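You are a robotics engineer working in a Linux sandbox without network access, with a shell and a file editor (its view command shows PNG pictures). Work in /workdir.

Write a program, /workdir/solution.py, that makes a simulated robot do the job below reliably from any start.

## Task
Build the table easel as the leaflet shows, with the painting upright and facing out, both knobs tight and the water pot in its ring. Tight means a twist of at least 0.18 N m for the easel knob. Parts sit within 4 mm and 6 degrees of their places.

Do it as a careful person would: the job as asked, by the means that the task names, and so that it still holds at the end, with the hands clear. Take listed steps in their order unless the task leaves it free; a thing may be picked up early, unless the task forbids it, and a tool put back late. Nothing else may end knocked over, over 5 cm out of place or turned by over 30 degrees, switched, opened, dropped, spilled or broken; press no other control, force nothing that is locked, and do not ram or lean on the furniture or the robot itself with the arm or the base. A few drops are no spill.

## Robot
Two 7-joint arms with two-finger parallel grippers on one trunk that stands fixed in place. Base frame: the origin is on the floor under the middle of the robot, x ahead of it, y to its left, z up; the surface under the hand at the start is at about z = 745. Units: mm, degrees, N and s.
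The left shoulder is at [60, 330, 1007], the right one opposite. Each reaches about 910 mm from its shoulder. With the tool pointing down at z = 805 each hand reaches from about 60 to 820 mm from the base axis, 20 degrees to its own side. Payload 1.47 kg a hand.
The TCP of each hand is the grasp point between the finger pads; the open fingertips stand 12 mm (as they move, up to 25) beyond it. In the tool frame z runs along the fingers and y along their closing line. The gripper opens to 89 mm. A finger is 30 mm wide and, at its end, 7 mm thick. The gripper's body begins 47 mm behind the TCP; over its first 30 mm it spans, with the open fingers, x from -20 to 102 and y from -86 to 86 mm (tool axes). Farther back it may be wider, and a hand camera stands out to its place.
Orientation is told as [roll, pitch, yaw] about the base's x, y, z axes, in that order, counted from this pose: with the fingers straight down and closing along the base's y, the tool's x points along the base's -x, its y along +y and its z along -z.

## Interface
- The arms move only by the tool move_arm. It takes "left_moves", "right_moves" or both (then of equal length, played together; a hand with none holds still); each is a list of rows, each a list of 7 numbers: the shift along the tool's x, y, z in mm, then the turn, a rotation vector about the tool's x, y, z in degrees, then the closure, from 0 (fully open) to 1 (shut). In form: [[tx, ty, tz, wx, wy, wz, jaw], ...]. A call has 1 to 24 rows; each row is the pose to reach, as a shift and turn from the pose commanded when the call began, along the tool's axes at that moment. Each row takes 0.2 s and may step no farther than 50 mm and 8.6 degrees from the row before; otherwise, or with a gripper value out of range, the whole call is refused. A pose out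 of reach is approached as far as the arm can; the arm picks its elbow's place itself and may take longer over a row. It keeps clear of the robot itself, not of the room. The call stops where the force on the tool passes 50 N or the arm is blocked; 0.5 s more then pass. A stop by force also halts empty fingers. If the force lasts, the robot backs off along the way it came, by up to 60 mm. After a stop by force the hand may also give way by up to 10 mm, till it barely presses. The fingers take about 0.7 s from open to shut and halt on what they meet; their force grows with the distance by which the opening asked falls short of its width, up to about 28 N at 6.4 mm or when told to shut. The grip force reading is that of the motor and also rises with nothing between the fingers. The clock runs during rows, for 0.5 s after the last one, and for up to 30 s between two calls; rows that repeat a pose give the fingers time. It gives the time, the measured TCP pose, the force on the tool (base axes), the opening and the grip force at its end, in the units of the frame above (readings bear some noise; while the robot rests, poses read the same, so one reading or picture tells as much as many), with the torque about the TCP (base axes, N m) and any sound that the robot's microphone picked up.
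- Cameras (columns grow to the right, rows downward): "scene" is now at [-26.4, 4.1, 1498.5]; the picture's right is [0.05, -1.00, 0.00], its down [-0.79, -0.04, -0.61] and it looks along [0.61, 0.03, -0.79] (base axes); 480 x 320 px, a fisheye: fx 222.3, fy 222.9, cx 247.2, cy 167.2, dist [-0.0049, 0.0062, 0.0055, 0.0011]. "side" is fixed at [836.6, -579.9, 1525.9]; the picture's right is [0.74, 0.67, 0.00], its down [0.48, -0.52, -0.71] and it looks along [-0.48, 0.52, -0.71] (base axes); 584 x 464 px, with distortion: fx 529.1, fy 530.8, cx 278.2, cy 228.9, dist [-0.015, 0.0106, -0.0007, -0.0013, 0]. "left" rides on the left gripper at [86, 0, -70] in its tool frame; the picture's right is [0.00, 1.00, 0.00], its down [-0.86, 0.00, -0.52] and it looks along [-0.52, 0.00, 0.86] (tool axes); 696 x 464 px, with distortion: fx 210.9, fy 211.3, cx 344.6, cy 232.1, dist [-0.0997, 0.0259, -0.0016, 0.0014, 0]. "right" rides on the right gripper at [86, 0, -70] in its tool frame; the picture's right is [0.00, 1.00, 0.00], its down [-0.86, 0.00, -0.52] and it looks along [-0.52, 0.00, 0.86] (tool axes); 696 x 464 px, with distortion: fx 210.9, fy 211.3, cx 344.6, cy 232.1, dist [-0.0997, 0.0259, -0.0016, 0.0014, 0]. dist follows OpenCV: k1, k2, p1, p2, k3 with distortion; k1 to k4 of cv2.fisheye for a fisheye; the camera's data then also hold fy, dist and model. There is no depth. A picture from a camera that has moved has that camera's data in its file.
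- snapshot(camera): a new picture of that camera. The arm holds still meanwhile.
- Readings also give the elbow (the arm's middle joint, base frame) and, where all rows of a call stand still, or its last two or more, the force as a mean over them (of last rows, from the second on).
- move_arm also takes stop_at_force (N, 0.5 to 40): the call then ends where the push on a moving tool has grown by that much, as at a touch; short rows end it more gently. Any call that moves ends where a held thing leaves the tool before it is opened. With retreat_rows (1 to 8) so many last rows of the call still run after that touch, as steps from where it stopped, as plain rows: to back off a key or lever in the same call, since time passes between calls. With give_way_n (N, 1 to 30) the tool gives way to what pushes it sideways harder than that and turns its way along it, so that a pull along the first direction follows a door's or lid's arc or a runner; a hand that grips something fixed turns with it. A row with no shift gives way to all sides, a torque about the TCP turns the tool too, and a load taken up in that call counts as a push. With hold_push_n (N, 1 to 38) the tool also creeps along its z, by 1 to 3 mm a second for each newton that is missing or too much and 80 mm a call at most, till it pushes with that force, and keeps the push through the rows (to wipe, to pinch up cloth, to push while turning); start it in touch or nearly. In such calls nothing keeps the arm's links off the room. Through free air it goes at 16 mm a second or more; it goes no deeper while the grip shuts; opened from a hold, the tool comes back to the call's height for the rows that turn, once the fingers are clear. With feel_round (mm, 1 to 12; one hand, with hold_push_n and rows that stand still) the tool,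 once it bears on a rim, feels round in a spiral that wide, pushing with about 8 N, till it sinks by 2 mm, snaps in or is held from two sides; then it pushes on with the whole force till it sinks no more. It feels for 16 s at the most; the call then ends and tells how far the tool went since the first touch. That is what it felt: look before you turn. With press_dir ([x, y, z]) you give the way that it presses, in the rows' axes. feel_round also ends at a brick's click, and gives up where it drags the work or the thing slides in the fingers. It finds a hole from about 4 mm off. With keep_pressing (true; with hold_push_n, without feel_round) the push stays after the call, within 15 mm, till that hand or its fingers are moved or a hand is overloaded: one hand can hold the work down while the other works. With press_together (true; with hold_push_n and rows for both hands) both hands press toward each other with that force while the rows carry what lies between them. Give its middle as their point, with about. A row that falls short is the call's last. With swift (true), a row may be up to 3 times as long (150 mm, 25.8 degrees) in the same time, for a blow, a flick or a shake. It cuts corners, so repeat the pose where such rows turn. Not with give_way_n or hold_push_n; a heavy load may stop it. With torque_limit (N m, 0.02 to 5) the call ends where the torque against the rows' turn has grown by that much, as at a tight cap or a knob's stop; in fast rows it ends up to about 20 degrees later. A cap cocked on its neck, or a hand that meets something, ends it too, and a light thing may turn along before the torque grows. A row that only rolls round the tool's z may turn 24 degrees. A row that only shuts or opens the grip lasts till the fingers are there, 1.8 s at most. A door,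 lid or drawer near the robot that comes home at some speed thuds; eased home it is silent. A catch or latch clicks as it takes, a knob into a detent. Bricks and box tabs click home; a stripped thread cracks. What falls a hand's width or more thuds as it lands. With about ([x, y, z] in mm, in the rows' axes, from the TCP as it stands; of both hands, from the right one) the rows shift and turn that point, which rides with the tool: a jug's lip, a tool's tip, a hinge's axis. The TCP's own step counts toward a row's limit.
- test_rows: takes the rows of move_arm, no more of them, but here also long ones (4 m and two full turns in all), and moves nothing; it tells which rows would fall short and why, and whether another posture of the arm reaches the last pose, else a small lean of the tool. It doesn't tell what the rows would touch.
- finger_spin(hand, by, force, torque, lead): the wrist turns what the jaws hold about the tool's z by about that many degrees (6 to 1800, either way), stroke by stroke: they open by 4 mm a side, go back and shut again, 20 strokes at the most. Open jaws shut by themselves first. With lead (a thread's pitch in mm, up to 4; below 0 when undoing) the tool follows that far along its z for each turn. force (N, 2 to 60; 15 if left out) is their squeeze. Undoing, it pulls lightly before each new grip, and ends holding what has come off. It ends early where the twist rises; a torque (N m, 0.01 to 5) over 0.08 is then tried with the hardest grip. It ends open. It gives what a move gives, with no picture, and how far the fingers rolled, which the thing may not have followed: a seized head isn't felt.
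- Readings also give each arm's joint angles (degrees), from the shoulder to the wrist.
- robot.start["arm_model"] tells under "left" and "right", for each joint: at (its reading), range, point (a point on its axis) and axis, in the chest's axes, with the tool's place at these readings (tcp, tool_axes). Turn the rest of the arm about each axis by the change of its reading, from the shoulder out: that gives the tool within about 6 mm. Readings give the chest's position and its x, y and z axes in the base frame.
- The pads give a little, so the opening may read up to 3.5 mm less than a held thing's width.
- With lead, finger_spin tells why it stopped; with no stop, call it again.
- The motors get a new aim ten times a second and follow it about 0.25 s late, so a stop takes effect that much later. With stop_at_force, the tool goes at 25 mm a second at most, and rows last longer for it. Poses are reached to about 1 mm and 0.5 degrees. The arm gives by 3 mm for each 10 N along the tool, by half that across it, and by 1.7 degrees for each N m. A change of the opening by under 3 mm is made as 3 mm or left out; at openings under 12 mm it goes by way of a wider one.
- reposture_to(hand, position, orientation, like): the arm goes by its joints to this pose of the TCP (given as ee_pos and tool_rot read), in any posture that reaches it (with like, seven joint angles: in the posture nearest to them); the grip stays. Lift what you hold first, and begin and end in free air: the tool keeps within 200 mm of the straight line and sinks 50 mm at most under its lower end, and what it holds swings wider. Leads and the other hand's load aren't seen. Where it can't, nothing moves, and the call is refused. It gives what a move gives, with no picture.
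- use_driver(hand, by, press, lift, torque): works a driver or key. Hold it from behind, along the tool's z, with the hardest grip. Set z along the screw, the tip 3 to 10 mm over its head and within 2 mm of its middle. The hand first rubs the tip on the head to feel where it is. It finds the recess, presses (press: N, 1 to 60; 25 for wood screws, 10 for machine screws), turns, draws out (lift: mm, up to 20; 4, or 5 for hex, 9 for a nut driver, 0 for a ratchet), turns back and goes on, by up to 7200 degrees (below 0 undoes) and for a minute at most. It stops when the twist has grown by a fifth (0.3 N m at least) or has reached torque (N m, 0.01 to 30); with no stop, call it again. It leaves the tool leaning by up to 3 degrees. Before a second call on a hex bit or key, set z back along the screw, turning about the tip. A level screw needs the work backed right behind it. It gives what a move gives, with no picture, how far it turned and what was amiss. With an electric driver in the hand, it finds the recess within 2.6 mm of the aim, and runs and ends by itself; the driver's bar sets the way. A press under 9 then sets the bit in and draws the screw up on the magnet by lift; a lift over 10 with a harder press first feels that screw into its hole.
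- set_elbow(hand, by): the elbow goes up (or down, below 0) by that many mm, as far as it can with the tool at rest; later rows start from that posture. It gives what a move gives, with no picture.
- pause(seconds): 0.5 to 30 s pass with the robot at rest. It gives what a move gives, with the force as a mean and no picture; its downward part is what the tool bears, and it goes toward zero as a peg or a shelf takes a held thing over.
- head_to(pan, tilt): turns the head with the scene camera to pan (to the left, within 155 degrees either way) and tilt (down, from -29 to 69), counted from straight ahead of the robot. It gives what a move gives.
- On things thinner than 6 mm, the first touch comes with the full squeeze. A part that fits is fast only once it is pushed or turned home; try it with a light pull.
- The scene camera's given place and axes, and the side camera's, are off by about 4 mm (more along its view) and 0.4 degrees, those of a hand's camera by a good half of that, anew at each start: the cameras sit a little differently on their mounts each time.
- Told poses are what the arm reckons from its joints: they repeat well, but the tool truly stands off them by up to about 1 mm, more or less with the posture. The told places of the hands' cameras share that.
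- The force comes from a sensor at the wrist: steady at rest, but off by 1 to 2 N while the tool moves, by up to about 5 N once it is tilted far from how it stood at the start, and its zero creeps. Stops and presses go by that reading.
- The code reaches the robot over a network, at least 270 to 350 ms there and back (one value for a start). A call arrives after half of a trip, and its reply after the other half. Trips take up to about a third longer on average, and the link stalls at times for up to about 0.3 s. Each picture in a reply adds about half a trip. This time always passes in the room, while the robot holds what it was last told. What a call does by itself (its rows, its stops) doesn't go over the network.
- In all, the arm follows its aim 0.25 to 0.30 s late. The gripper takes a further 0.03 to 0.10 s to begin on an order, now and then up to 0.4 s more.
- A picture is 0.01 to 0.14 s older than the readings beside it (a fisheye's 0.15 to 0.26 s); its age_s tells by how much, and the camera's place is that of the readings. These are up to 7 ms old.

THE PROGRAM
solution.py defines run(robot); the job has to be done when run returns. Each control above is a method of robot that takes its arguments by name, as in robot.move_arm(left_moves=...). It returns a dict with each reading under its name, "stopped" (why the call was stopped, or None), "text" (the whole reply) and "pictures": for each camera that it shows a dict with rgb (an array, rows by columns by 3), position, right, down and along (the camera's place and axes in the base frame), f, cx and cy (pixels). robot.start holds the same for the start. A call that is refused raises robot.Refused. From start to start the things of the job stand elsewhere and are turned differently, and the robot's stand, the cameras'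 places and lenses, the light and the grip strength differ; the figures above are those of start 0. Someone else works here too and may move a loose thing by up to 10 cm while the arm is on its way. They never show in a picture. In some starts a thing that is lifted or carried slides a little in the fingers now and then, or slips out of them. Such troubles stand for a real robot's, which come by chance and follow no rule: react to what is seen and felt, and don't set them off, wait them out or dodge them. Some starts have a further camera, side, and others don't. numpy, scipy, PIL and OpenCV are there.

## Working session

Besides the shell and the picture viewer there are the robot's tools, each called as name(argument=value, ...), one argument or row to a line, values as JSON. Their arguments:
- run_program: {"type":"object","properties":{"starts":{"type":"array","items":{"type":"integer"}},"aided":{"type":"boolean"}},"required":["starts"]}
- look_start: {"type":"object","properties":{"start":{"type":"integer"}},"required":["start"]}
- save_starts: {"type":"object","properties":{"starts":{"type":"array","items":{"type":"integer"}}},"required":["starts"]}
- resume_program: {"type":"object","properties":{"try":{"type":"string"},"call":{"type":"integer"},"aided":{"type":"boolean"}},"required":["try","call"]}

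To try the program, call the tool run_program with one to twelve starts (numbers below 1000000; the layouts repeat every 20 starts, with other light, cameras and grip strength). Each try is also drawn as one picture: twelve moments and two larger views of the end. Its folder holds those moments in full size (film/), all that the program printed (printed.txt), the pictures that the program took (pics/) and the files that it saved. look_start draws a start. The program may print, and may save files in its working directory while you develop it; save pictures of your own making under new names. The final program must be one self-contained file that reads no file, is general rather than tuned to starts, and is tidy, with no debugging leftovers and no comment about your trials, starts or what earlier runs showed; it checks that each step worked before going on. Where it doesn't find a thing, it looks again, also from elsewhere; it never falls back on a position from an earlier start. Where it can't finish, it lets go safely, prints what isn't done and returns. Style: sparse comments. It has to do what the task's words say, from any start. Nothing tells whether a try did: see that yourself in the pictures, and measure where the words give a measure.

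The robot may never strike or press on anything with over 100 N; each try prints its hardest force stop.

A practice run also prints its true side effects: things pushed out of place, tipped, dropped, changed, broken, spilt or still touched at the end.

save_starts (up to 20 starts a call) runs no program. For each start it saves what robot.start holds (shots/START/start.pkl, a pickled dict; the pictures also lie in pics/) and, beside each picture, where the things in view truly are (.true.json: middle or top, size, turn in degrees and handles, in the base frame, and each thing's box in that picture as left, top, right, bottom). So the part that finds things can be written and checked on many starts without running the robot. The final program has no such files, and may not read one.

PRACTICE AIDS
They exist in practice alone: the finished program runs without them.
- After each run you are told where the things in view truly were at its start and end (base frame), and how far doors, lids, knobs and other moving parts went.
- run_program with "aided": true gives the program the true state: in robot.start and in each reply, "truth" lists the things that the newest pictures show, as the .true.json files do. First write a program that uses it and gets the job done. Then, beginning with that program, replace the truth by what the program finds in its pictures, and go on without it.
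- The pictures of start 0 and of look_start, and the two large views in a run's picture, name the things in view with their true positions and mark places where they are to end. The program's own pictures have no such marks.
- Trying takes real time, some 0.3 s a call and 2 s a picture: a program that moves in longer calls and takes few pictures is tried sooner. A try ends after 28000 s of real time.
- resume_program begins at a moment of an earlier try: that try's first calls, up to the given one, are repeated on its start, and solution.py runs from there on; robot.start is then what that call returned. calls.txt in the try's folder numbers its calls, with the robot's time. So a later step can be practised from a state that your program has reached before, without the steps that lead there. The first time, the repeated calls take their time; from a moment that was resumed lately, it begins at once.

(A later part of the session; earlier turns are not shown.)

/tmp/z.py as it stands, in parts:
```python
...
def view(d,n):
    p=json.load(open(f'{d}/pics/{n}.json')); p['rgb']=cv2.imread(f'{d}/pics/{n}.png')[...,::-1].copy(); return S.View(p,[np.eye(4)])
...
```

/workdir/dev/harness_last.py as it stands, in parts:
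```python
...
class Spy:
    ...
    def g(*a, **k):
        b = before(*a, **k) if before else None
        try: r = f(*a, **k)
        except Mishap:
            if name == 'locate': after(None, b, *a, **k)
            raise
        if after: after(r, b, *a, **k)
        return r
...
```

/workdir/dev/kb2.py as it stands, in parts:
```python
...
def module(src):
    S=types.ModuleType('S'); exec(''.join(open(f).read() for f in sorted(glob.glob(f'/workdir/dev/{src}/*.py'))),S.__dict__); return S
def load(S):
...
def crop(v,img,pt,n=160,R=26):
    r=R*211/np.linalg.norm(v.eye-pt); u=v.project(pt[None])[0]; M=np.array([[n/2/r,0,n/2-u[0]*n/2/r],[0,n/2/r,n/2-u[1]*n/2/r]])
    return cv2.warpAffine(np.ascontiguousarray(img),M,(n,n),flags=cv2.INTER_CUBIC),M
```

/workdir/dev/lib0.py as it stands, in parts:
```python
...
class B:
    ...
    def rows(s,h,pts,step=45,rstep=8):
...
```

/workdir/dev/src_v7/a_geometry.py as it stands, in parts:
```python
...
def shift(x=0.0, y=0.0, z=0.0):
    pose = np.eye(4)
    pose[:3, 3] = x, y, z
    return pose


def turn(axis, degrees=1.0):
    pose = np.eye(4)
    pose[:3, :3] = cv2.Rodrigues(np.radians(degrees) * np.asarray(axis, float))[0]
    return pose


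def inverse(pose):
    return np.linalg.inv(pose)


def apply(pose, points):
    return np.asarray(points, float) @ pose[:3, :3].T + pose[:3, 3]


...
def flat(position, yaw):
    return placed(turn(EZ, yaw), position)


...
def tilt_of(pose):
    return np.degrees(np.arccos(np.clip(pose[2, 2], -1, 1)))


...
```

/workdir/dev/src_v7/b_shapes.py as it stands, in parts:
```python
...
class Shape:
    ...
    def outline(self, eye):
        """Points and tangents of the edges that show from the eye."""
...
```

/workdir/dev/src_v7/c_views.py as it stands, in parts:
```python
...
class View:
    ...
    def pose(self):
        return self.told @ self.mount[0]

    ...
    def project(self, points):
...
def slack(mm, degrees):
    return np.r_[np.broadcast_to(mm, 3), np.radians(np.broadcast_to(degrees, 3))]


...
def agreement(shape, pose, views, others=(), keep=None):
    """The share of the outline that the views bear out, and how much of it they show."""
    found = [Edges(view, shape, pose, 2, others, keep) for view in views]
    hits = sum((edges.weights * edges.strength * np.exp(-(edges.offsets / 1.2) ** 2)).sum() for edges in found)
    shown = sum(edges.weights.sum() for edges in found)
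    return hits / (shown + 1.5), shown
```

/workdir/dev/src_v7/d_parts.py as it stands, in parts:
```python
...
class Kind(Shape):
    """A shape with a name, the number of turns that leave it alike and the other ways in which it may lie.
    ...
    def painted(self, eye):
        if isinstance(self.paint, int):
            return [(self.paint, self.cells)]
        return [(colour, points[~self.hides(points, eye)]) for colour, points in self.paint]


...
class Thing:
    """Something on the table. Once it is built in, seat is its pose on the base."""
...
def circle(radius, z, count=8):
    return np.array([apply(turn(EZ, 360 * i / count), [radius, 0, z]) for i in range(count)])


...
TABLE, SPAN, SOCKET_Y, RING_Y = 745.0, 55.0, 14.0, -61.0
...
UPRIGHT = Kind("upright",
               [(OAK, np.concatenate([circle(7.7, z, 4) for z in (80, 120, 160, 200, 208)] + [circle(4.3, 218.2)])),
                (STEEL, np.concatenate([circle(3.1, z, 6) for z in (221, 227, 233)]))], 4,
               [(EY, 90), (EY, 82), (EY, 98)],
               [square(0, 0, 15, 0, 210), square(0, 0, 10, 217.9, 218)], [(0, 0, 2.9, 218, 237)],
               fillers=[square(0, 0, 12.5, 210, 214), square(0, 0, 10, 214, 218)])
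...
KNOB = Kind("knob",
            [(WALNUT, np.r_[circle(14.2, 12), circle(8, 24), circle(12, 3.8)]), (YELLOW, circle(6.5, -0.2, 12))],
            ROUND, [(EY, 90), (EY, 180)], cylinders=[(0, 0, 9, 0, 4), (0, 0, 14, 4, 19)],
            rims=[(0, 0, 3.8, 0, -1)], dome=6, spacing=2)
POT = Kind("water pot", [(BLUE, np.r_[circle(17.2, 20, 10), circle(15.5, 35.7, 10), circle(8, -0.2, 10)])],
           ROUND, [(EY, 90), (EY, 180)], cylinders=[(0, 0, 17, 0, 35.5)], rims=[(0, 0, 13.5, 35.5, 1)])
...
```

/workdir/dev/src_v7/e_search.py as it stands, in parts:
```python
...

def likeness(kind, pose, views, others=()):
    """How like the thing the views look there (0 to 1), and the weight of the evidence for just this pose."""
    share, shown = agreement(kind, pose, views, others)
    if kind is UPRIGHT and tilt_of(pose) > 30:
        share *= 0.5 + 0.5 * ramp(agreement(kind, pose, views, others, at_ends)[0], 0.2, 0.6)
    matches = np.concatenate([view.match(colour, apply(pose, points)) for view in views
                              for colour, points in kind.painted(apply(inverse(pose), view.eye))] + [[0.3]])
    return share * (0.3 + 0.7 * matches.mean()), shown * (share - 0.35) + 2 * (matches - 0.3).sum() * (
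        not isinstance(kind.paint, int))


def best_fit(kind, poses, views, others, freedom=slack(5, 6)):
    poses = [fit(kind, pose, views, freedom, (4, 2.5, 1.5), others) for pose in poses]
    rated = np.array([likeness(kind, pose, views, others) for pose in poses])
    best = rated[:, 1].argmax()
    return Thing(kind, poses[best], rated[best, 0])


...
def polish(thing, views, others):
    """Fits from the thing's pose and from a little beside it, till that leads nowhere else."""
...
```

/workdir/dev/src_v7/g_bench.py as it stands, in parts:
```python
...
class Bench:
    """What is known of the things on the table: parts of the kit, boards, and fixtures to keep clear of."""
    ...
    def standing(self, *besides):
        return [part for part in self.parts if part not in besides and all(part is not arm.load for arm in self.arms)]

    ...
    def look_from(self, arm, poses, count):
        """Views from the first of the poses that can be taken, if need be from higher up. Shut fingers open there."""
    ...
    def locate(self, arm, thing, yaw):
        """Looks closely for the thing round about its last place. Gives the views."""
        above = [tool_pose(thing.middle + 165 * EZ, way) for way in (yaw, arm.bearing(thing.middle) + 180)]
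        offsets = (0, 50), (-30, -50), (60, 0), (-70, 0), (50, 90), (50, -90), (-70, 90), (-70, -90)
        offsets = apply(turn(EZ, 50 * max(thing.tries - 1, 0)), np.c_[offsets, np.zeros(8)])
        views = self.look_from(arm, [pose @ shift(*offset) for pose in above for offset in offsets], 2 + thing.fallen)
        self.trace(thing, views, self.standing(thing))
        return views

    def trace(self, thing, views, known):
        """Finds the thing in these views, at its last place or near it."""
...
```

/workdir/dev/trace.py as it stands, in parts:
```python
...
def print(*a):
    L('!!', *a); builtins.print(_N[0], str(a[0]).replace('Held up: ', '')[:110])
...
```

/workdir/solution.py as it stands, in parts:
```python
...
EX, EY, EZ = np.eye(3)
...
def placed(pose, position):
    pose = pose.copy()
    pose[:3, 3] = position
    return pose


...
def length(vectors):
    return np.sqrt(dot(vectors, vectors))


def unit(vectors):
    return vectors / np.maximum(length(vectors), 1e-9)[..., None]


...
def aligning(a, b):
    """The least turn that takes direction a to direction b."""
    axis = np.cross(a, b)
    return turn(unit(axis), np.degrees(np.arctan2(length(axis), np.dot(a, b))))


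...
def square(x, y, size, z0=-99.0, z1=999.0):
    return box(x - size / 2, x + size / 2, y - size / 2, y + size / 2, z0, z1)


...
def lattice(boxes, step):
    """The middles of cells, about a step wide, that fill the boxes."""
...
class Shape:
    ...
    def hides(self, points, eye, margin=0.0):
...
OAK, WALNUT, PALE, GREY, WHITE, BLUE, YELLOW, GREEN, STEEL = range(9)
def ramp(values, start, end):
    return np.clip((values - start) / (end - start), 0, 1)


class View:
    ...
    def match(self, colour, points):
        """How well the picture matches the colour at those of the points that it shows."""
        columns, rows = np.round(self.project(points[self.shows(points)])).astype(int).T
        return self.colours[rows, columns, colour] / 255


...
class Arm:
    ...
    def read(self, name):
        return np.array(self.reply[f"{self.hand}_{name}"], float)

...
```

View /tmp/m.png

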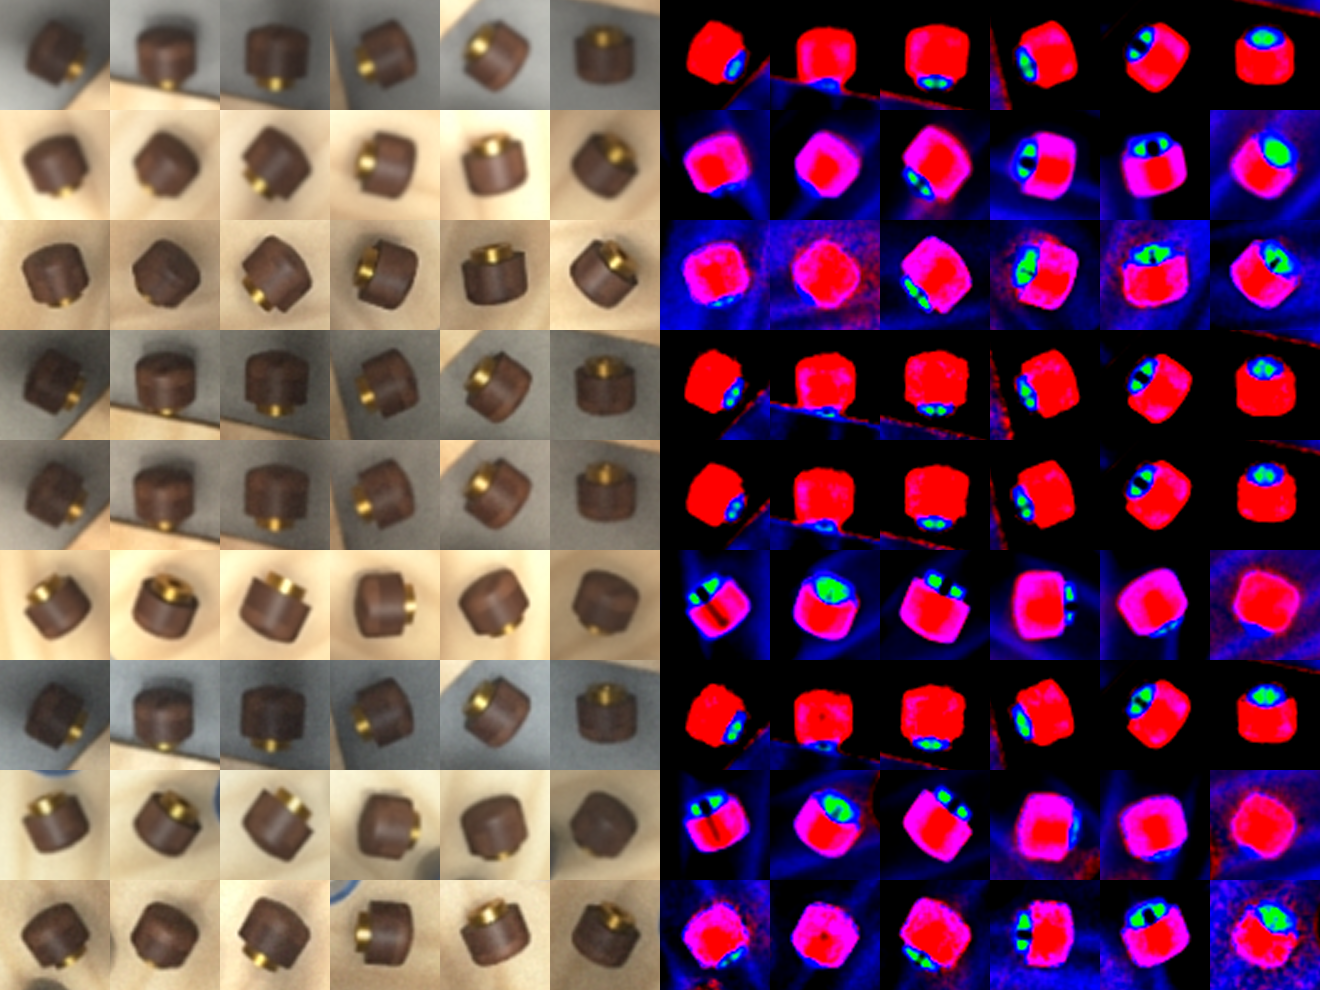

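```bash
cd /workdir && cat > /tmp/k4.py <<'EOF'
import sys; sys.path.insert(0,'/workdir/dev')
from kb2 import *
S=module('src_v7'); C=load(S); K=S.KNOB; true=[]; rows=[]
for i,c in enumerate(C):
    ps=[S.flat(c['mid'],y)@S.turn(S.EY,c['tilt'])@S.shift(*-K.middle) for y in (range(0,360,20) if 60<c['tilt']<120 else [0])]
    t=S.best_fit(K,ps,c['views'],c['others'],S.slack(3,[0.1,0.1,0.1] if len(ps)==1 else [8,1,1]))
    true.append(t.pose); print(i,c['name'],c['tilt'],t.middle-c['mid'],t.pose[:3,2],'%.2f'%t.merit,np.array(S.agreement(K,t.pose,c['views'],c['others'])))
    if i in (7,14,17,23,9,16):
        r=[]
        for v in c['views'][::2]:
            im,M=crop(v,v.rgb[...,::-1],c['mid'],220,20)
            for u in v.project(S.apply(t.pose,K.outline(S.apply(S.inverse(t.pose),v.eye))[0])): cv2.circle(im,tuple(np.int32(M@[*u,1])),1,(0,255,0),-1)
            r.append(im)
        rows.append(np.hstack(r))
pickle.dump(true,open('/tmp/knob_true.pkl','wb')); cv2.imwrite('/tmp/m.png',np.vstack(rows))
EOF
time python3 /tmp/k4.py
```

```text
0 start104 0 [0.09 0.65 1.63] [0. 0. 1.] 0.84 [  0.91 335.71]
1 start104 0 [0.8  1.19 1.4 ] [0. 0. 1.] 0.77 [  0.88 335.18]
2 start104 180 [0.52 0.08 0.87] [-0.  0. -1.] 0.72 [  0.92 585.46]
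3 start127 0 [ 0.61 -0.02  0.3 ] [0. 0. 1.] 0.82 [  0.93 334.93]
4 start127 0 [-0.07 -0.25  0.12] [ 0. -0.  1.] 0.80 [  0.92 333.22]
5 start16 0 [-0.61  0.03 -1.3 ] [0. 0. 1.] 0.64 [  0.78 334.67]
6 start16 86 [-0.57  0.04 -1.44] [ 0.16 -0.98  0.06] 0.39 [  0.61 387.07]
7 start16 88 [-0.38  0.13 -0.89] [-0.03 -1.    0.02] 0.40 [  0.62 397.44]
8 start22 0 [ 0.51 -0.25 -0.66] [0. 0. 1.] 0.77 [  0.9  338.56]
9 start22 180 [ 0.52 -0.31 -0.55] [-0. -0. -1.] 0.67 [  0.89 593.  ]
10 start22 86 [-0.07 -0.2  -1.45] [ 0.5  -0.86  0.06] 0.55 [  0.77 384.68]
11 start336 0 [-0.25 -0.73 -0.58] [ 0. -0.  1.] 0.73 [  0.87 324.46]
12 start336 86 [-0.04 -1.24 -1.38] [ 0.16 -0.98  0.06] 0.47 [  0.72 369.78]
13 start376 0 [ 0.03  0.99 -0.27] [ 0. -0.  1.] 0.68 [  0.81 329.31]
14 start376 86 [ 0.39  0.54 -1.51] [ 0.17 -0.98  0.06] 0.42 [  0.66 382.23]
15 start43 0 [-0.8   0.23 -0.55] [0. 0. 1.] 0.81 [  0.88 331.28]
16 start43 180 [-0.18  0.16 -0.38] [ 0. -0. -1.] 0.65 [  0.85 573.12]
17 start43 90 [-0.77  0.78 -0.93] [-0.5   0.87 -0.01] 0.49 [  0.74 382.57]
18 start56 0 [ 0.46  0.13 -0.29] [0. 0. 1.] 0.70 [  0.85 334.79]
19 start56 86 [ 0.67  0.78 -1.5 ] [ 0.16 -0.98  0.06] 0.43 [  0.69 385.16]
20 start56 0 [ 0.94 -0.05 -0.35] [0. 0. 1.] 0.77 [  0.87 329.88]
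21 start70 0 [-0.43 -0.78 -0.62] [ 0. -0.  1.] 0.71 [  0.86 318.24]
22 start70 180 [ 0.6  -1.16 -0.17] [-0. -0. -1.] 0.61 [  0.85 527.31]
23 start70 86 [-0.13 -1.23 -1.21] [-0.52  0.85  0.06] 0.50 [  0.74 360.35]
24 start85 0 [ 0.91 -0.09 -0.32] [0. 0. 1.] 0.76 [  0.86 334.63]
25 start85 0 [ 0.07 -0.33 -0.51] [0. 0. 1.] 0.76 [  0.86 329.05]
26 start85 86 [ 0.11  0.29 -1.37] [ 0.03 -1.    0.06] 0.50 [  0.75 375.1 ]
real	0m42.408s
user	0m39.737s
sys	0m3.166s
```

View /tmp/m.png

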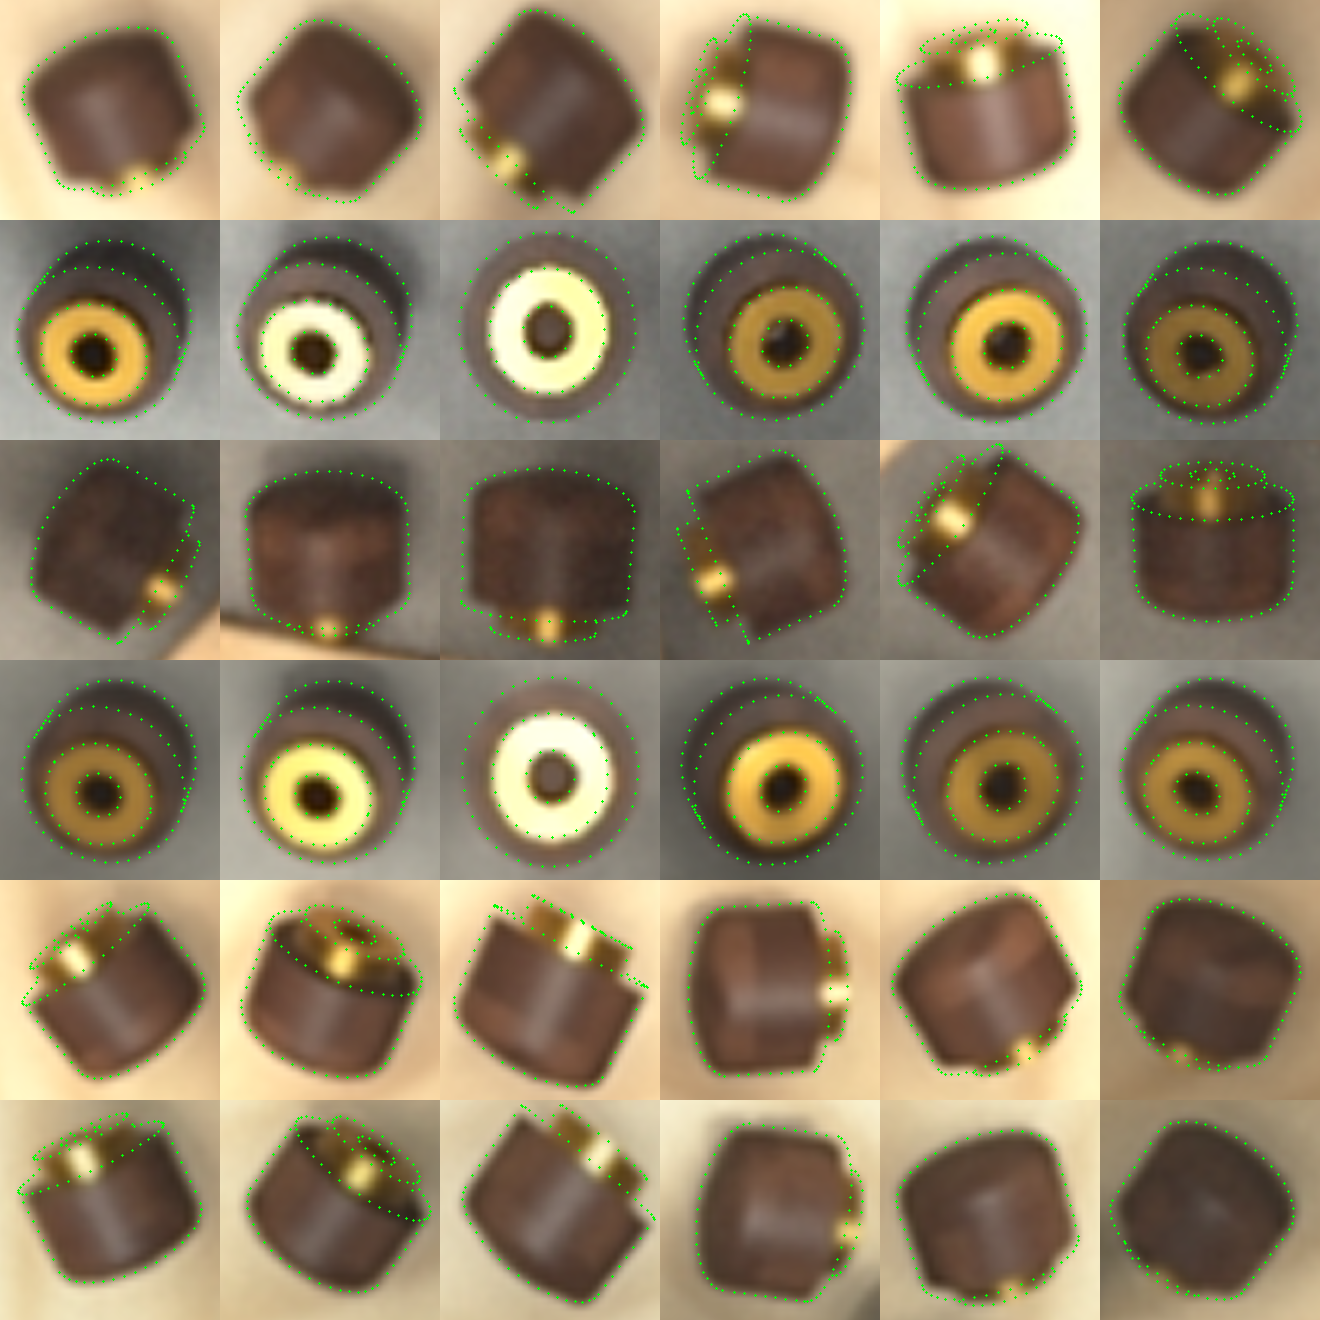

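```bash
cd /workdir && grep -l finger_spin dev/*.py runs/*/solution.py | head; python3 - <<'EOF'
import re
p='/workdir/dev/src/d_parts.py'; s=open(p).read()
old='''POT = Kind("water pot"'''
new='''BUSH, HALO = np.r_[circle(9.1, 1, 16), circle(9.1, 3.5, 16), circle(6.5, -0.2, 12)], lattice([square(0, 0, 36, 0, 0)], 1.5)
POT = Kind("water pot"'''
new='''BUSH = np.r_[circle(9.1, 1, 16), circle(9.1, 3.5, 16), circle(6.5, -0.2, 12)]
HALO = np.array([point for point in lattice([square(0, 0, 36, 0, 0)], 1.5) if length(point) < 18])
POT = Kind("water pot"'''
assert old in s; open(p,'w').write(s.replace(old,new))
p='/workdir/dev/src/e_search.py'; s=open(p).read()
old='''def likeness(kind, pose, views, others=()):'''
new='''def stray_brass(pose, view):
    """How much brass shows at a knob where, lying so, it has none. Its outline is much the same any way up."""
    middle = apply(pose, KNOB.middle)
    facing = placed(aligning(EZ, unit(view.eye - middle)), middle)
    bush = apply(inverse(facing) @ pose, BUSH[~KNOB.hides(BUSH, apply(inverse(pose), view.eye))])
    elsewhere = (length(HALO[:, None, :2] - bush[:, :2]) > 3.5).all(1)
    return view.match(YELLOW, apply(facing, HALO[elsewhere])).sum()


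def likeness(kind, pose, views, others=()):'''
assert old in s; s=s.replace(old,new)
old='''    matches = np.concatenate([view.match(colour, apply(pose, points)) for view in views'''
new='''    if kind is KNOB and pose[2, 3] < TABLE + 70:
        share *= 1 - 0.5 * ramp(sum(stray_brass(pose, view) for view in views), 1, 8)
'''+old
assert old in s; open(p,'w').write(s.replace(old,new))
EOF
sed -n 172,183p solution.py
cat > /tmp/k5.py <<'EOF'
import sys; sys.path.insert(0,'/workdir/dev')
from kb2 import *
S=module('src'); C=load(S); K=S.KNOB; T=pickle.load(open('/tmp/knob_true.pkl','rb'))
np.set_printoptions(precision=0)
for i,(c,t) in enumerate(zip(C,T)):
    st=S.shift(*S.apply(t,K.middle)-K.middle)
    print(i,c['name'],c['tilt'],'true',np.array([S.stray_brass(t,v) for v in c['views']]),'as standing',np.array([S.stray_brass(st,v) for v in c['views']]) if c['tilt'] else '')
EOF
python3 /tmp/k5.py
```

```text
runs/010_start2/solution.py
runs/014_start1/solution.py
    return (near < far).any(0)


def lattice(boxes, step):
    """The middles of cells, about a step wide, that fill the boxes."""
    cells = []
    for low, high in boxes:
        counts = np.maximum(np.round((high - low) / step), 1).astype(int)
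        cells.append(low + (np.indices(counts).reshape(3, -1).T + 0.5) / counts * (high - low))
    return np.concatenate(cells)


0 start104 0 true [0. 0. 0. 0. 0. 0. 0. 0. 0. 0. 0. 0.] as standing 
1 start104 0 true [0. 0. 0. 0. 0. 0. 0. 0. 0. 0. 0. 0.] as standing 
2 start104 180 true [12.  7.  9.  7.  1. 14.  7.  8. 10.  0.  6.  8.] as standing [128.  41.  18. 125.  48. 132. 126. 117.  39.   2. 108. 103.]
3 start127 0 true [0. 0. 0. 0. 0. 0. 0. 0. 0. 0. 0. 0.] as standing 
4 start127 0 true [0. 0. 0. 0. 0. 0. 0. 0. 0. 0. 0. 0.] as standing 
5 start16 0 true [0. 0. 0. 0. 0. 0. 0. 0. 0. 0. 0. 0.] as standing 
6 start16 86 true [1. 0. 0. 0. 0. 0. 0. 0. 0. 0. 0. 0.] as standing [ 7.  5.  1.  5. 11.  4. 16.  3. 13.  3. 24.  6.]
7 start16 88 true [0. 0. 0. 0. 1. 0. 0. 0. 0. 0. 0. 0.] as standing [ 0.  2.  0.  6. 11.  4. 18. 35. 17.  9. 46.  6.]
8 start22 0 true [0. 0. 0. 0. 0. 0. 0. 0. 0. 0. 0. 0.] as standing 
9 start22 180 true [ 9.  7. 10.  5.  3. 11.  6.  8.  5.  1.  2.  9.] as standing [125.  25.  15. 111.   4. 106. 112. 114. 123.   8.  88.  99.]
10 start22 86 true [0. 0. 0. 0. 0. 0. 0. 0. 0. 0. 0. 0.] as standing [ 4.  2.  0. 17. 15. 12. 39. 24. 33. 16. 36. 19.]
11 start336 0 true [0. 0. 0. 0. 0. 0. 0. 0. 0. 0. 0. 0.] as standing 
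12 start336 86 true [0. 0. 0. 0. 0. 0. 0. 0. 0. 0. 0. 0.] as standing [ 9.  5.  3.  5. 11.  4. 15.  9. 18. 10. 20. 13.]
13 start376 0 true [0. 0. 0. 0. 0. 0. 0. 0. 0. 0. 0. 0.] as standing 
14 start376 86 true [0. 1. 0. 0. 0. 1. 0. 0. 0. 0. 0. 0.] as standing [ 7.  5.  4.  4. 11.  4. 13.  4. 14.  7. 19.  9.]
15 start43 0 true [0. 0. 0. 0. 0. 0. 0. 0. 0. 0. 0. 0.] as standing 
16 start43 180 true [ 3.  4. 10. 11.  1.  5. 12. 10.  4.  0.  7.  8.] as standing [ 98.  98.  55. 130.   2.   5. 138. 122. 103.   0. 105. 122.]
17 start43 90 true [0. 0. 0. 0. 0. 0. 0. 0. 0. 0. 0. 0.] as standing [21. 35. 53. 16. 15. 34.  8.  9.  3. 17.  0. 10.]
18 start56 0 true [0. 0. 0. 0. 0. 0. 0. 0. 0. 0. 0. 0.] as standing 
19 start56 86 true [2. 0. 0. 0. 0. 0. 0. 0. 0. 0. 0. 0.] as standing [14.  7.  2.  6. 11.  3. 17.  7. 20.  8. 28. 12.]
20 start56 0 true [0. 0. 0. 0. 0. 0. 0. 0. 0. 0. 0. 0.] as standing 
21 start70 0 true [0. 0. 0. 0. 0. 0. 0. 0. 0. 0. 0. 0.] as standing 
22 start70 180 true [11. 11. 11.  7.  0. 11. 12.  9. 13.  0.  7. 10.] as standing [ 20. 130.  97. 120.   0. 115. 126. 109.  59.   0. 105.  58.]
23 start70 86 true [0. 0. 0. 0. 0. 0. 0. 0. 0. 0. 0. 0.] as standing [18. 33. 43. 15. 14. 27.  4.  0.  1. 15.  0. 14.]
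24 start85 0 true [0. 0. 0. 0. 0. 0. 0. 0. 0. 0. 0. 0.] as standing 
25 start85 0 true [0. 0. 0. 0. 0. 0. 0. 0. 0. 0. 0. 0.] as standing 
26 start85 86 true [0. 0. 0. 0. 0. 0. 0. 0. 0. 0. 0. 0.] as standing [ 7.  2.  0. 12. 15.  9. 22. 21. 28. 14. 47. 18.]
```

```bash
cd /workdir && sed -i 's/^BUSH = .*/BUSH = np.r_[circle(9.1, 3.5, 16), circle(9.1, -0.2, 16), circle(4, -0.2)]/' dev/src/d_parts.py && python3 /tmp/k5.py | grep -v " 0 true" | cut -c1-80
cat > /tmp/k6.py <<'EOF'
import sys; sys.path.insert(0,'/workdir/dev')
from kb2 import *
cv2.setNumThreads(1)
S=module(sys.argv[1]); C=load(S); K=S.KNOB; T=pickle.load(open('/tmp/knob_true.pkl','rb')); third=len(sys.argv)>2
SETS=[(0,1),(2,3),(5,6),(7,8),(10,11)]
def one(i):
    c,t=C[i],T[i]; out=[]; g=np.random.default_rng(i); bad=0
    for k,ids in enumerate(SETS if c['tilt'] else SETS[i%2::3]):
        vs=[c['views'][j] for j in ids+((4 if k<3 else 9,) if third else ())]
        mid=S.apply(t,K.middle); start=S.shift(*mid-K.middle+g.normal(0,1.5,3))
        r=S.polish(S.Thing(K,start),vs,c['others']); a=np.degrees(np.arccos(np.clip(r.pose[:3,2]@t[:3,2],-1,1)))
        out.append('%3.0f%s/%.1f/%.2f'%(a,'!' if a>15 else ' ',S.length(r.middle-mid),r.merit)); bad+=a>15
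    return '%2d %-9s %3d  %s'%(i,c['name'],c['tilt'],'  '.join(out)),bad
with Pool(2) as p: R=p.map(one,sorted(range(len(C)),key=lambda i:C[i]['tilt']),1)
print('\n'.join(r[0] for r in R)); print('wrong',sum(r[1] for r in R))
EOF
export OMP_NUM_THREADS=1 OPENBLAS_NUM_THREADS=1; time python3 /tmp/k6.py src_v7 | tail -14; time python3 /tmp/k6.py src 3
```

```text
2 start104 180 true [0. 0. 0. 0. 0. 0. 0. 0. 0. 0. 0. 0.] as standing [128.  41.
6 start16 86 true [3. 0. 0. 1. 2. 0. 0. 0. 0. 0. 0. 0.] as standing [ 7.  5.  1.
7 start16 88 true [0. 0. 0. 0. 3. 1. 0. 0. 0. 0. 0. 0.] as standing [ 0.  2.  0.
9 start22 180 true [0. 0. 0. 0. 0. 0. 0. 0. 0. 0. 0. 0.] as standing [125.  25. 
10 start22 86 true [0. 0. 0. 0. 2. 2. 0. 0. 0. 0. 0. 2.] as standing [ 4.  2.  0
12 start336 86 true [1. 0. 0. 0. 1. 0. 0. 0. 0. 0. 0. 0.] as standing [ 9.  5.  
14 start376 86 true [2. 0. 0. 0. 2. 0. 0. 0. 0. 0. 0. 0.] as standing [ 7.  5.  
16 start43 180 true [0. 0. 0. 0. 0. 0. 0. 0. 0. 0. 0. 0.] as standing [ 98.  98.
17 start43 90 true [0. 0. 0. 0. 0. 0. 1. 1. 0. 0. 0. 1.] as standing [21. 35. 53
19 start56 86 true [4. 0. 0. 0. 2. 0. 0. 0. 0. 0. 0. 0.] as standing [14.  7.  2
22 start70 180 true [0. 0. 0. 0. 0. 0. 0. 0. 0. 0. 0. 1.] as standing [ 20. 130.
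23 start70 86 true [0. 0. 0. 0. 0. 0. 0. 0. 0. 4. 0. 2.] as standing [18. 33. 43
26 start85 86 true [0. 0. 0. 2. 2. 1. 0. 0. 0. 0. 0. 0.] as standing [ 7.  2.  0
 6 start16    86    3 /2.1/0.47    3 /1.3/0.52   90!/7.5/0.46   87!/4.1/0.38   93!/4.5/0.39
10 start22    86    3 /8.4/0.76    4 /2.3/0.64    4 /0.2/0.50   99!/0.3/0.49    3 /0.5/0.49
12 start336   86    7 /2.0/0.50    4 /0.7/0.60    8 /0.5/0.45   96!/19.3/0.49   99!/3.9/0.48
14 start376   86    4 /1.3/0.47   78!/3.2/0.53   88!/1.1/0.47   92!/5.1/0.38   98!/4.2/0.43
19 start56    86    3 /1.4/0.46    4 /0.2/0.50    4 /2.0/0.45   98!/3.2/0.39  100!/4.6/0.46
23 start70    86  103!/3.1/0.48    3 /0.2/0.41    3 /1.0/0.53    3 /0.6/0.67    4 /1.7/0.64
26 start85    86    4 /0.7/0.67    4 /0.3/0.68    3 /0.7/0.48   90!/2.5/0.43   91!/2.2/0.45
 7 start16    88    2 /1.3/0.61    1 /1.6/0.51    1 /1.4/0.37  100!/4.7/0.45   90!/4.3/0.46
17 start43    90   97!/1.6/0.43    1 /0.8/0.46   19!/3.5/0.63    1 /0.5/0.67    1 /0.5/0.63
 2 start104  180    0 /0.3/0.69    0 /0.3/0.65    0 /0.6/0.83    0 /0.5/0.69    0 /0.5/0.80
 9 start22   180    0 /0.1/0.59    0 /0.2/0.62    0 /0.5/0.73    0 /0.4/0.78    0 /0.2/0.72
16 start43   180    0 /8.7/0.71    0 /0.8/0.64    0 /0.6/0.57    0 /0.5/0.75    0 /0.3/0.75
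22 start70   180    0 /0.4/0.56    0 /0.7/0.69    0 /0.2/0.71    0 /0.3/0.62    0 /0.4/0.63
wrong 19
 0 start104    0    0 /1.0/0.87    0 /0.5/0.83
 1 start104    0    0 /0.4/0.81    0 /0.4/0.77
 3 start127    0    0 /0.6/0.88    0 /0.1/0.79
 4 start127    0    0 /0.5/0.82    0 /0.2/0.83
 5 start16     0    0 /0.5/0.67    0 /0.4/0.66
 8 start22     0    0 /0.4/0.77    0 /0.5/0.80
11 start336    0    0 /0.8/0.76    0 /0.2/0.73
13 start376    0    0 /0.6/0.69    0 /0.4/0.69
15 start43     0    0 /0.8/0.82    0 /0.4/0.80
18 start56     0    0 /1.1/0.72    0 /0.3/0.68
20 start56     0    0 /0.8/0.77    0 /0.3/0.76
21 start70     0    0 /0.5/0.72    0 /0.3/0.69
24 start85     0    0 /1.2/0.74    0 /0.4/0.80
25 start85     0    0 /0.3/0.78    0 /0.8/0.76
 6 start16    86    4 /1.8/0.48    4 /1.8/0.53    4 /1.1/0.43    4 /1.4/0.34    4 /0.9/0.31
10 start22    86    3 /0.1/0.67    3 /1.9/0.67    4 /0.9/0.54    3 /0.7/0.43    3 /0.4/0.49
12 start336   86    4 /1.4/0.52    4 /1.2/0.60    5 /1.0/0.47    4 /0.8/0.39    4 /0.7/0.37
14 start376   86    3 /0.5/0.43    5 /0.2/0.48    6 /2.2/0.43    4 /0.6/0.35    4 /1.1/0.35
19 start56    86    3 /1.6/0.53    4 /0.7/0.54    4 /0.4/0.47    6 /0.2/0.36    3 /0.4/0.34
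23 start70    86    3 /0.5/0.35    3 /0.3/0.40    3 /1.4/0.49    3 /0.7/0.66    3 /1.2/0.64
26 start85    86    4 /1.1/0.67    3 /0.4/0.66    4 /0.6/0.52    3 /0.4/0.38    4 /0.8/0.39
 7 start16    88    2 /1.2/0.57    1 /0.7/0.50    1 /1.3/0.42    2 /1.8/0.33    3 /0.7/0.36
17 start43    90    1 /0.4/0.39    1 /0.6/0.44    1 /1.1/0.48    1 /0.6/0.60    1 /0.9/0.62
 2 start104  180    0 /0.3/0.70    0 /0.3/0.67    0 /0.2/0.78    0 /0.4/0.65    0 /0.2/0.71
 9 start22   180    0 /0.4/0.55    0 /0.2/0.57    0 /0.2/0.64    0 /0.5/0.70    0 /0.4/0.67
16 start43   180    0 /12.0/0.45    0 /0.7/0.59    0 /1.1/0.54    0 /0.5/0.66    0 /0.5/0.65
22 start70   180    0 /0.1/0.52    0 /0.3/0.60    0 /0.2/0.62    0 /0.3/0.58    0 /0.5/0.58
wrong 0
real	2m6.618s
user	3m50.814s
sys	0m1.866s

real	2m42.564s
user	5m0.952s
sys	0m2.522s
```

```bash
cd /workdir && python3 - <<'EOF'
p='/workdir/dev/src/e_search.py'; s=open(p).read()
a=s.index('def stray_brass'); b=s.index('def likeness')
s=s[:a]+'''def brass_seen(pose, view):
    """How much brass shows at a knob: where its bush is, lying so, and elsewhere."""
    middle = apply(pose, KNOB.middle)
    facing = placed(aligning(EZ, unit(view.eye - middle)), middle)
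    bush = apply(inverse(facing) @ pose, BUSH[~KNOB.hides(BUSH, apply(inverse(pose), view.eye))])
    near = (length(HALO[:, None, :2] - bush[:, :2]) < 3.5).any(1)
    return [view.match(YELLOW, apply(facing, HALO[chosen])).sum() for chosen in (near, ~near)]


'''+s[b:]
old='''        share *= 1 - 0.5 * ramp(sum(stray_brass(pose, view) for view in views), 1, 8)
'''
new='''        # A knob's outline is much the same any way up; its bush tells how it lies.
        meant, stray = np.sum([brass_seen(pose, view) for view in views] + [(0, 0)], axis=0)
        share += 0.35 * ramp(meant, 1, 8) * min(share, 1 - share)
        share *= 1 - 0.5 * ramp(stray - 0.15 * meant, 1, 8)
'''
assert old in s; open(p,'w').write(s.replace(old,new))
p='/workdir/dev/src/g_bench.py'; s=open(p).read()
old=s[s.index('        offsets = (0, 50), (-30, -50), (60, 0)'):s.index('        self.trace(thing, views, self.standing(thing))')]
new='''        offsets = [(0, 50), (-30, -50), (60, 0), (-70, 0), (50, 90), (50, -90), (-70, 90), (-70, -90)]
        offsets = apply(turn(EZ, 50 * max(thing.tries - 1, 0)), np.c_[offsets, np.zeros(8)])
        views = self.look_from(arm, [pose @ shift(*offset) for pose in above for offset in offsets], 2 + thing.fallen)
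        if thing.kind is KNOB:
            views += self.look_from(arm, [pose @ shift(-70, y) for pose in above for y in (0, -30, 30)], 1)
'''
open(p,'w').write(s.replace(old,new.replace('offsets = [(0, 50), (-30, -50), (60, 0), (-70, 0), (50, 90), (50, -90), (-70, 90), (-70, -90)]','offsets = (0, 50), (-30, -50), (60, 0), (-70, 0), (50, 90), (50, -90), (-70, 90), (-70, -90)')))
EOF
cat > /tmp/k7.py <<'EOF'
import sys; sys.path.insert(0,'/workdir/dev')
from kb2 import *
cv2.setNumThreads(1)
S=module(sys.argv[1]); C=load(S); K=S.KNOB; T=pickle.load(open('/tmp/knob_true.pkl','rb'))
SETS=[(0,1),(2,3),(5,6),(7,8),(10,11)]
def one(i):
    c,t=C[i],T[i]; out=[]; g=np.random.default_rng(i); bad=0
    for k,ids in enumerate(SETS if 60<c['tilt']<120 else SETS[i%2::3]):
        vs=[c['views'][j] for j in ids+(4 if k<3 else 9,)]
        mid=S.apply(t,K.middle); start=S.shift(*mid-K.middle+g.normal(0,2,3))
        b=S.Bench.__new__(S.Bench); b.refuted=[]; r=S.Thing(K,start,0.5)
        try: b.trace(r,vs,[S.Thing(k,p) for k,p in c['others']])
        except S.Mishap: out.append('   LOST     '); bad+=1; continue
        a=np.degrees(np.arccos(np.clip(r.pose[:3,2]@t[:3,2],-1,1)))
        out.append('%3.0f%s/%.1f/%.2f'%(a,'!' if a>15 else ' ',S.length(r.middle-mid),r.merit)); bad+=a>15
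    return '%2d %-9s %3d  %s'%(i,c['name'],c['tilt'],'  '.join(out)),bad
with Pool(2) as p: R=p.map(one,sorted([i for i in range(len(C)) if C[i]['tilt'] or i%4==0],key=lambda i:C[i]['tilt']),1)
print('\n'.join(r[0] for r in R)); print('wrong',sum(r[1] for r in R))
EOF
export OMP_NUM_THREADS=1 OPENBLAS_NUM_THREADS=1; time python3 /tmp/k7.py src
```

```text
 0 start104    0    0 /1.0/0.87    0 /0.5/0.83
 4 start127    0    0 /0.5/0.82    0 /0.2/0.83
 8 start22     0    0 /0.4/0.77    0 /0.5/0.80
20 start56     0    0 /0.8/0.79    0 /0.3/0.76
24 start85     0    0 /1.1/0.74    0 /0.4/0.79
 6 start16    86    4 /1.7/0.57    4 /1.9/0.62    4 /1.0/0.50     LOST          LOST     
10 start22    86    3 /0.1/0.72    3 /1.9/0.73    3 /0.9/0.59    3 /0.7/0.49    3 /0.3/0.54
12 start336   86    4 /1.4/0.58    4 /1.2/0.66    4 /1.3/0.55    7 /0.5/0.45     LOST     
14 start376   86    3 /0.5/0.52    5 /0.2/0.55    6 /2.3/0.50     LOST          LOST     
19 start56    86    3 /1.7/0.59    4 /0.7/0.59    4 /0.5/0.54    6 /0.2/0.44     LOST     
23 start70    86     LOST         3 /0.3/0.46    3 /1.4/0.53    3 /0.7/0.71    3 /1.2/0.69
26 start85    86    4 /1.1/0.71    3 /0.4/0.73    4 /0.6/0.58     LOST         4 /0.9/0.45
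 7 start16    88    2 /1.1/0.66    1 /0.5/0.59    1 /1.4/0.51     LOST          LOST     
17 start43    90    1 /0.4/0.45    1 /0.6/0.49    1 /1.2/0.53    1 /0.6/0.71    1 /0.9/0.69
 2 start104  180    0 /0.3/0.73    0 /0.1/0.71
 9 start22   180    0 /0.2/0.61    0 /0.4/0.70
16 start43   180    0 /0.3/0.69    0 /0.3/0.71
22 start70   180    0 /0.1/0.56    0 /0.6/0.61
wrong 10
real	5m20.134s
user	10m14.279s
sys	0m2.736s
```

```bash
cd /workdir && python3 - <<'EOF'
p='/workdir/dev/src/e_search.py'; s=open(p).read()
a=s.index('def likeness'); b=s.index('def best_fit')
s=s[:a]+'''def likeness(kind, pose, views, others=()):
    """How like the thing the views look there (0 to 1), and the weight of the evidence for just this pose."""
    (share, shown), credit = agreement(kind, pose, views, others), 0
    if kind is UPRIGHT and tilt_of(pose) > 30:
        share *= 0.5 + 0.5 * ramp(agreement(kind, pose, views, others, at_ends)[0], 0.2, 0.6)
    if kind is KNOB and pose[2, 3] < TABLE + 70:
        # A knob's outline is much the same any way up; its bush tells how it lies.
        meant, stray = np.sum([(0, 0)] + [brass_seen(pose, view) for view in views], axis=0)
        share *= 1 - 0.5 * ramp(stray - 0.15 * meant, 1, 8)
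        credit = 0.3 * ramp(meant - 2 * stray, 1, 12)
    matches = np.concatenate([view.match(colour, apply(pose, points)) for view in views
                              for colour, points in kind.painted(apply(inverse(pose), view.eye))] + [[0.3]])
    merit = credit + (1 - credit) * share * (0.3 + 0.7 * matches.mean())
    return merit, shown * (share - 0.35) + 2 * (matches - 0.3).sum() * (not isinstance(kind.paint, int))


'''+s[b:]
open(p,'w').write(s)
EOF
export OMP_NUM_THREADS=1 OPENBLAS_NUM_THREADS=1; time python3 /tmp/k7.py src
```

```text
 0 start104    0    0 /1.0/0.87    0 /0.5/0.83
 4 start127    0    0 /0.5/0.82    0 /0.2/0.83
 8 start22     0    0 /0.4/0.77    0 /0.5/0.80
20 start56     0    0 /0.8/0.79    0 /0.3/0.76
24 start85     0    0 /1.1/0.74    0 /0.4/0.79
 6 start16    86    4 /1.7/0.64    4 /1.9/0.68    4 /1.0/0.60    4 /1.4/0.54    4 /1.0/0.52
10 start22    86    3 /0.1/0.77    3 /1.9/0.78    3 /0.9/0.68    3 /0.7/0.60    3 /0.3/0.64
12 start336   86    4 /1.4/0.66    4 /1.2/0.73    4 /1.3/0.65    4 /0.8/0.57    4 /0.7/0.56
14 start376   86    3 /0.5/0.61    5 /0.2/0.64    6 /2.3/0.60    4 /0.5/0.55    4 /1.1/0.55
19 start56    86    3 /1.7/0.67    4 /0.7/0.68    4 /0.5/0.64    6 /0.2/0.55    3 /0.4/0.54
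23 start70    86    3 /0.5/0.54    3 /0.3/0.59    3 /1.3/0.64    3 /0.7/0.76    3 /1.3/0.75
26 start85    86    4 /1.1/0.77    3 /0.4/0.77    3 /0.6/0.66    3 /0.3/0.57    4 /0.8/0.58
 7 start16    88    2 /1.1/0.70    1 /0.7/0.65    1 /1.3/0.60    2 /1.8/0.53    3 /0.8/0.55
17 start43    90    1 /0.4/0.57    1 /0.6/0.61    1 /1.2/0.63    1 /0.6/0.74    1 /0.9/0.74
 2 start104  180    0 /0.3/0.80    0 /0.1/0.78
 9 start22   180    0 /0.2/0.71    0 /0.4/0.76
16 start43   180    0 /0.3/0.75    0 /0.4/0.76
22 start70   180    0 /0.1/0.67    0 /0.6/0.70
wrong 0
real	3m52.055s
user	7m27.289s
sys	0m2.629s
```

```bash
cd /workdir && grep -h -o "tightened with [0-9.]*" runs/0{3,4}*/printed.txt | sort | uniq -c; grep -l "tightened with 0\.\(1\|2[0-2]\)" runs/*/printed.txt; echo; grep -n -B3 -A12 finger_spin runs/014_start1/solution.py | tail -70 | cut -c1-200; cat runs/014_start1/printed.txt | cut -c1-300 | tail -30
```

```text
      1 tightened with 0.19
      2 tightened with 0.20
      5 tightened with 0.21
      1 tightened with 0.22
      2 tightened with 0.23
      7 tightened with 0.24
     10 tightened with 0.25
     48 tightened with 0.26
     37 tightened with 0.27
     17 tightened with 0.28
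     10 tightened with 0.29
     11 tightened with 0.30
      2 tightened with 0.31
      3 tightened with 0.32
runs/032_start120/printed.txt
runs/034_start301/printed.txt
runs/037_start306/printed.txt
runs/047_start378/printed.txt
runs/047_start382/printed.txt

1400-        axis = arm.aim
1401-        for _ in range(8):
1402-            arm.load = None
1403:            arm.reply = arm.robot.finger_spin(hand=arm.hand, by=540, lead=1.0, torque=0.25)
1404-            arm.aim, arm.opening = arm.pose, 42
1405-            if arm.reply["stopped"]:
1406-                return
1407-            axis = raised(axis, -1.3)
1408-            arm.go(axis)
1409-        raise Mishap("the knob does not get tight")
1410-
1411-
1412-def run(robot):
1413-    cv2.setNumThreads(1)
1414-    builder = Builder(robot)
1415-    builder.survey()
EXC Mishap('the upright sticks above its seat')
steps 2
```

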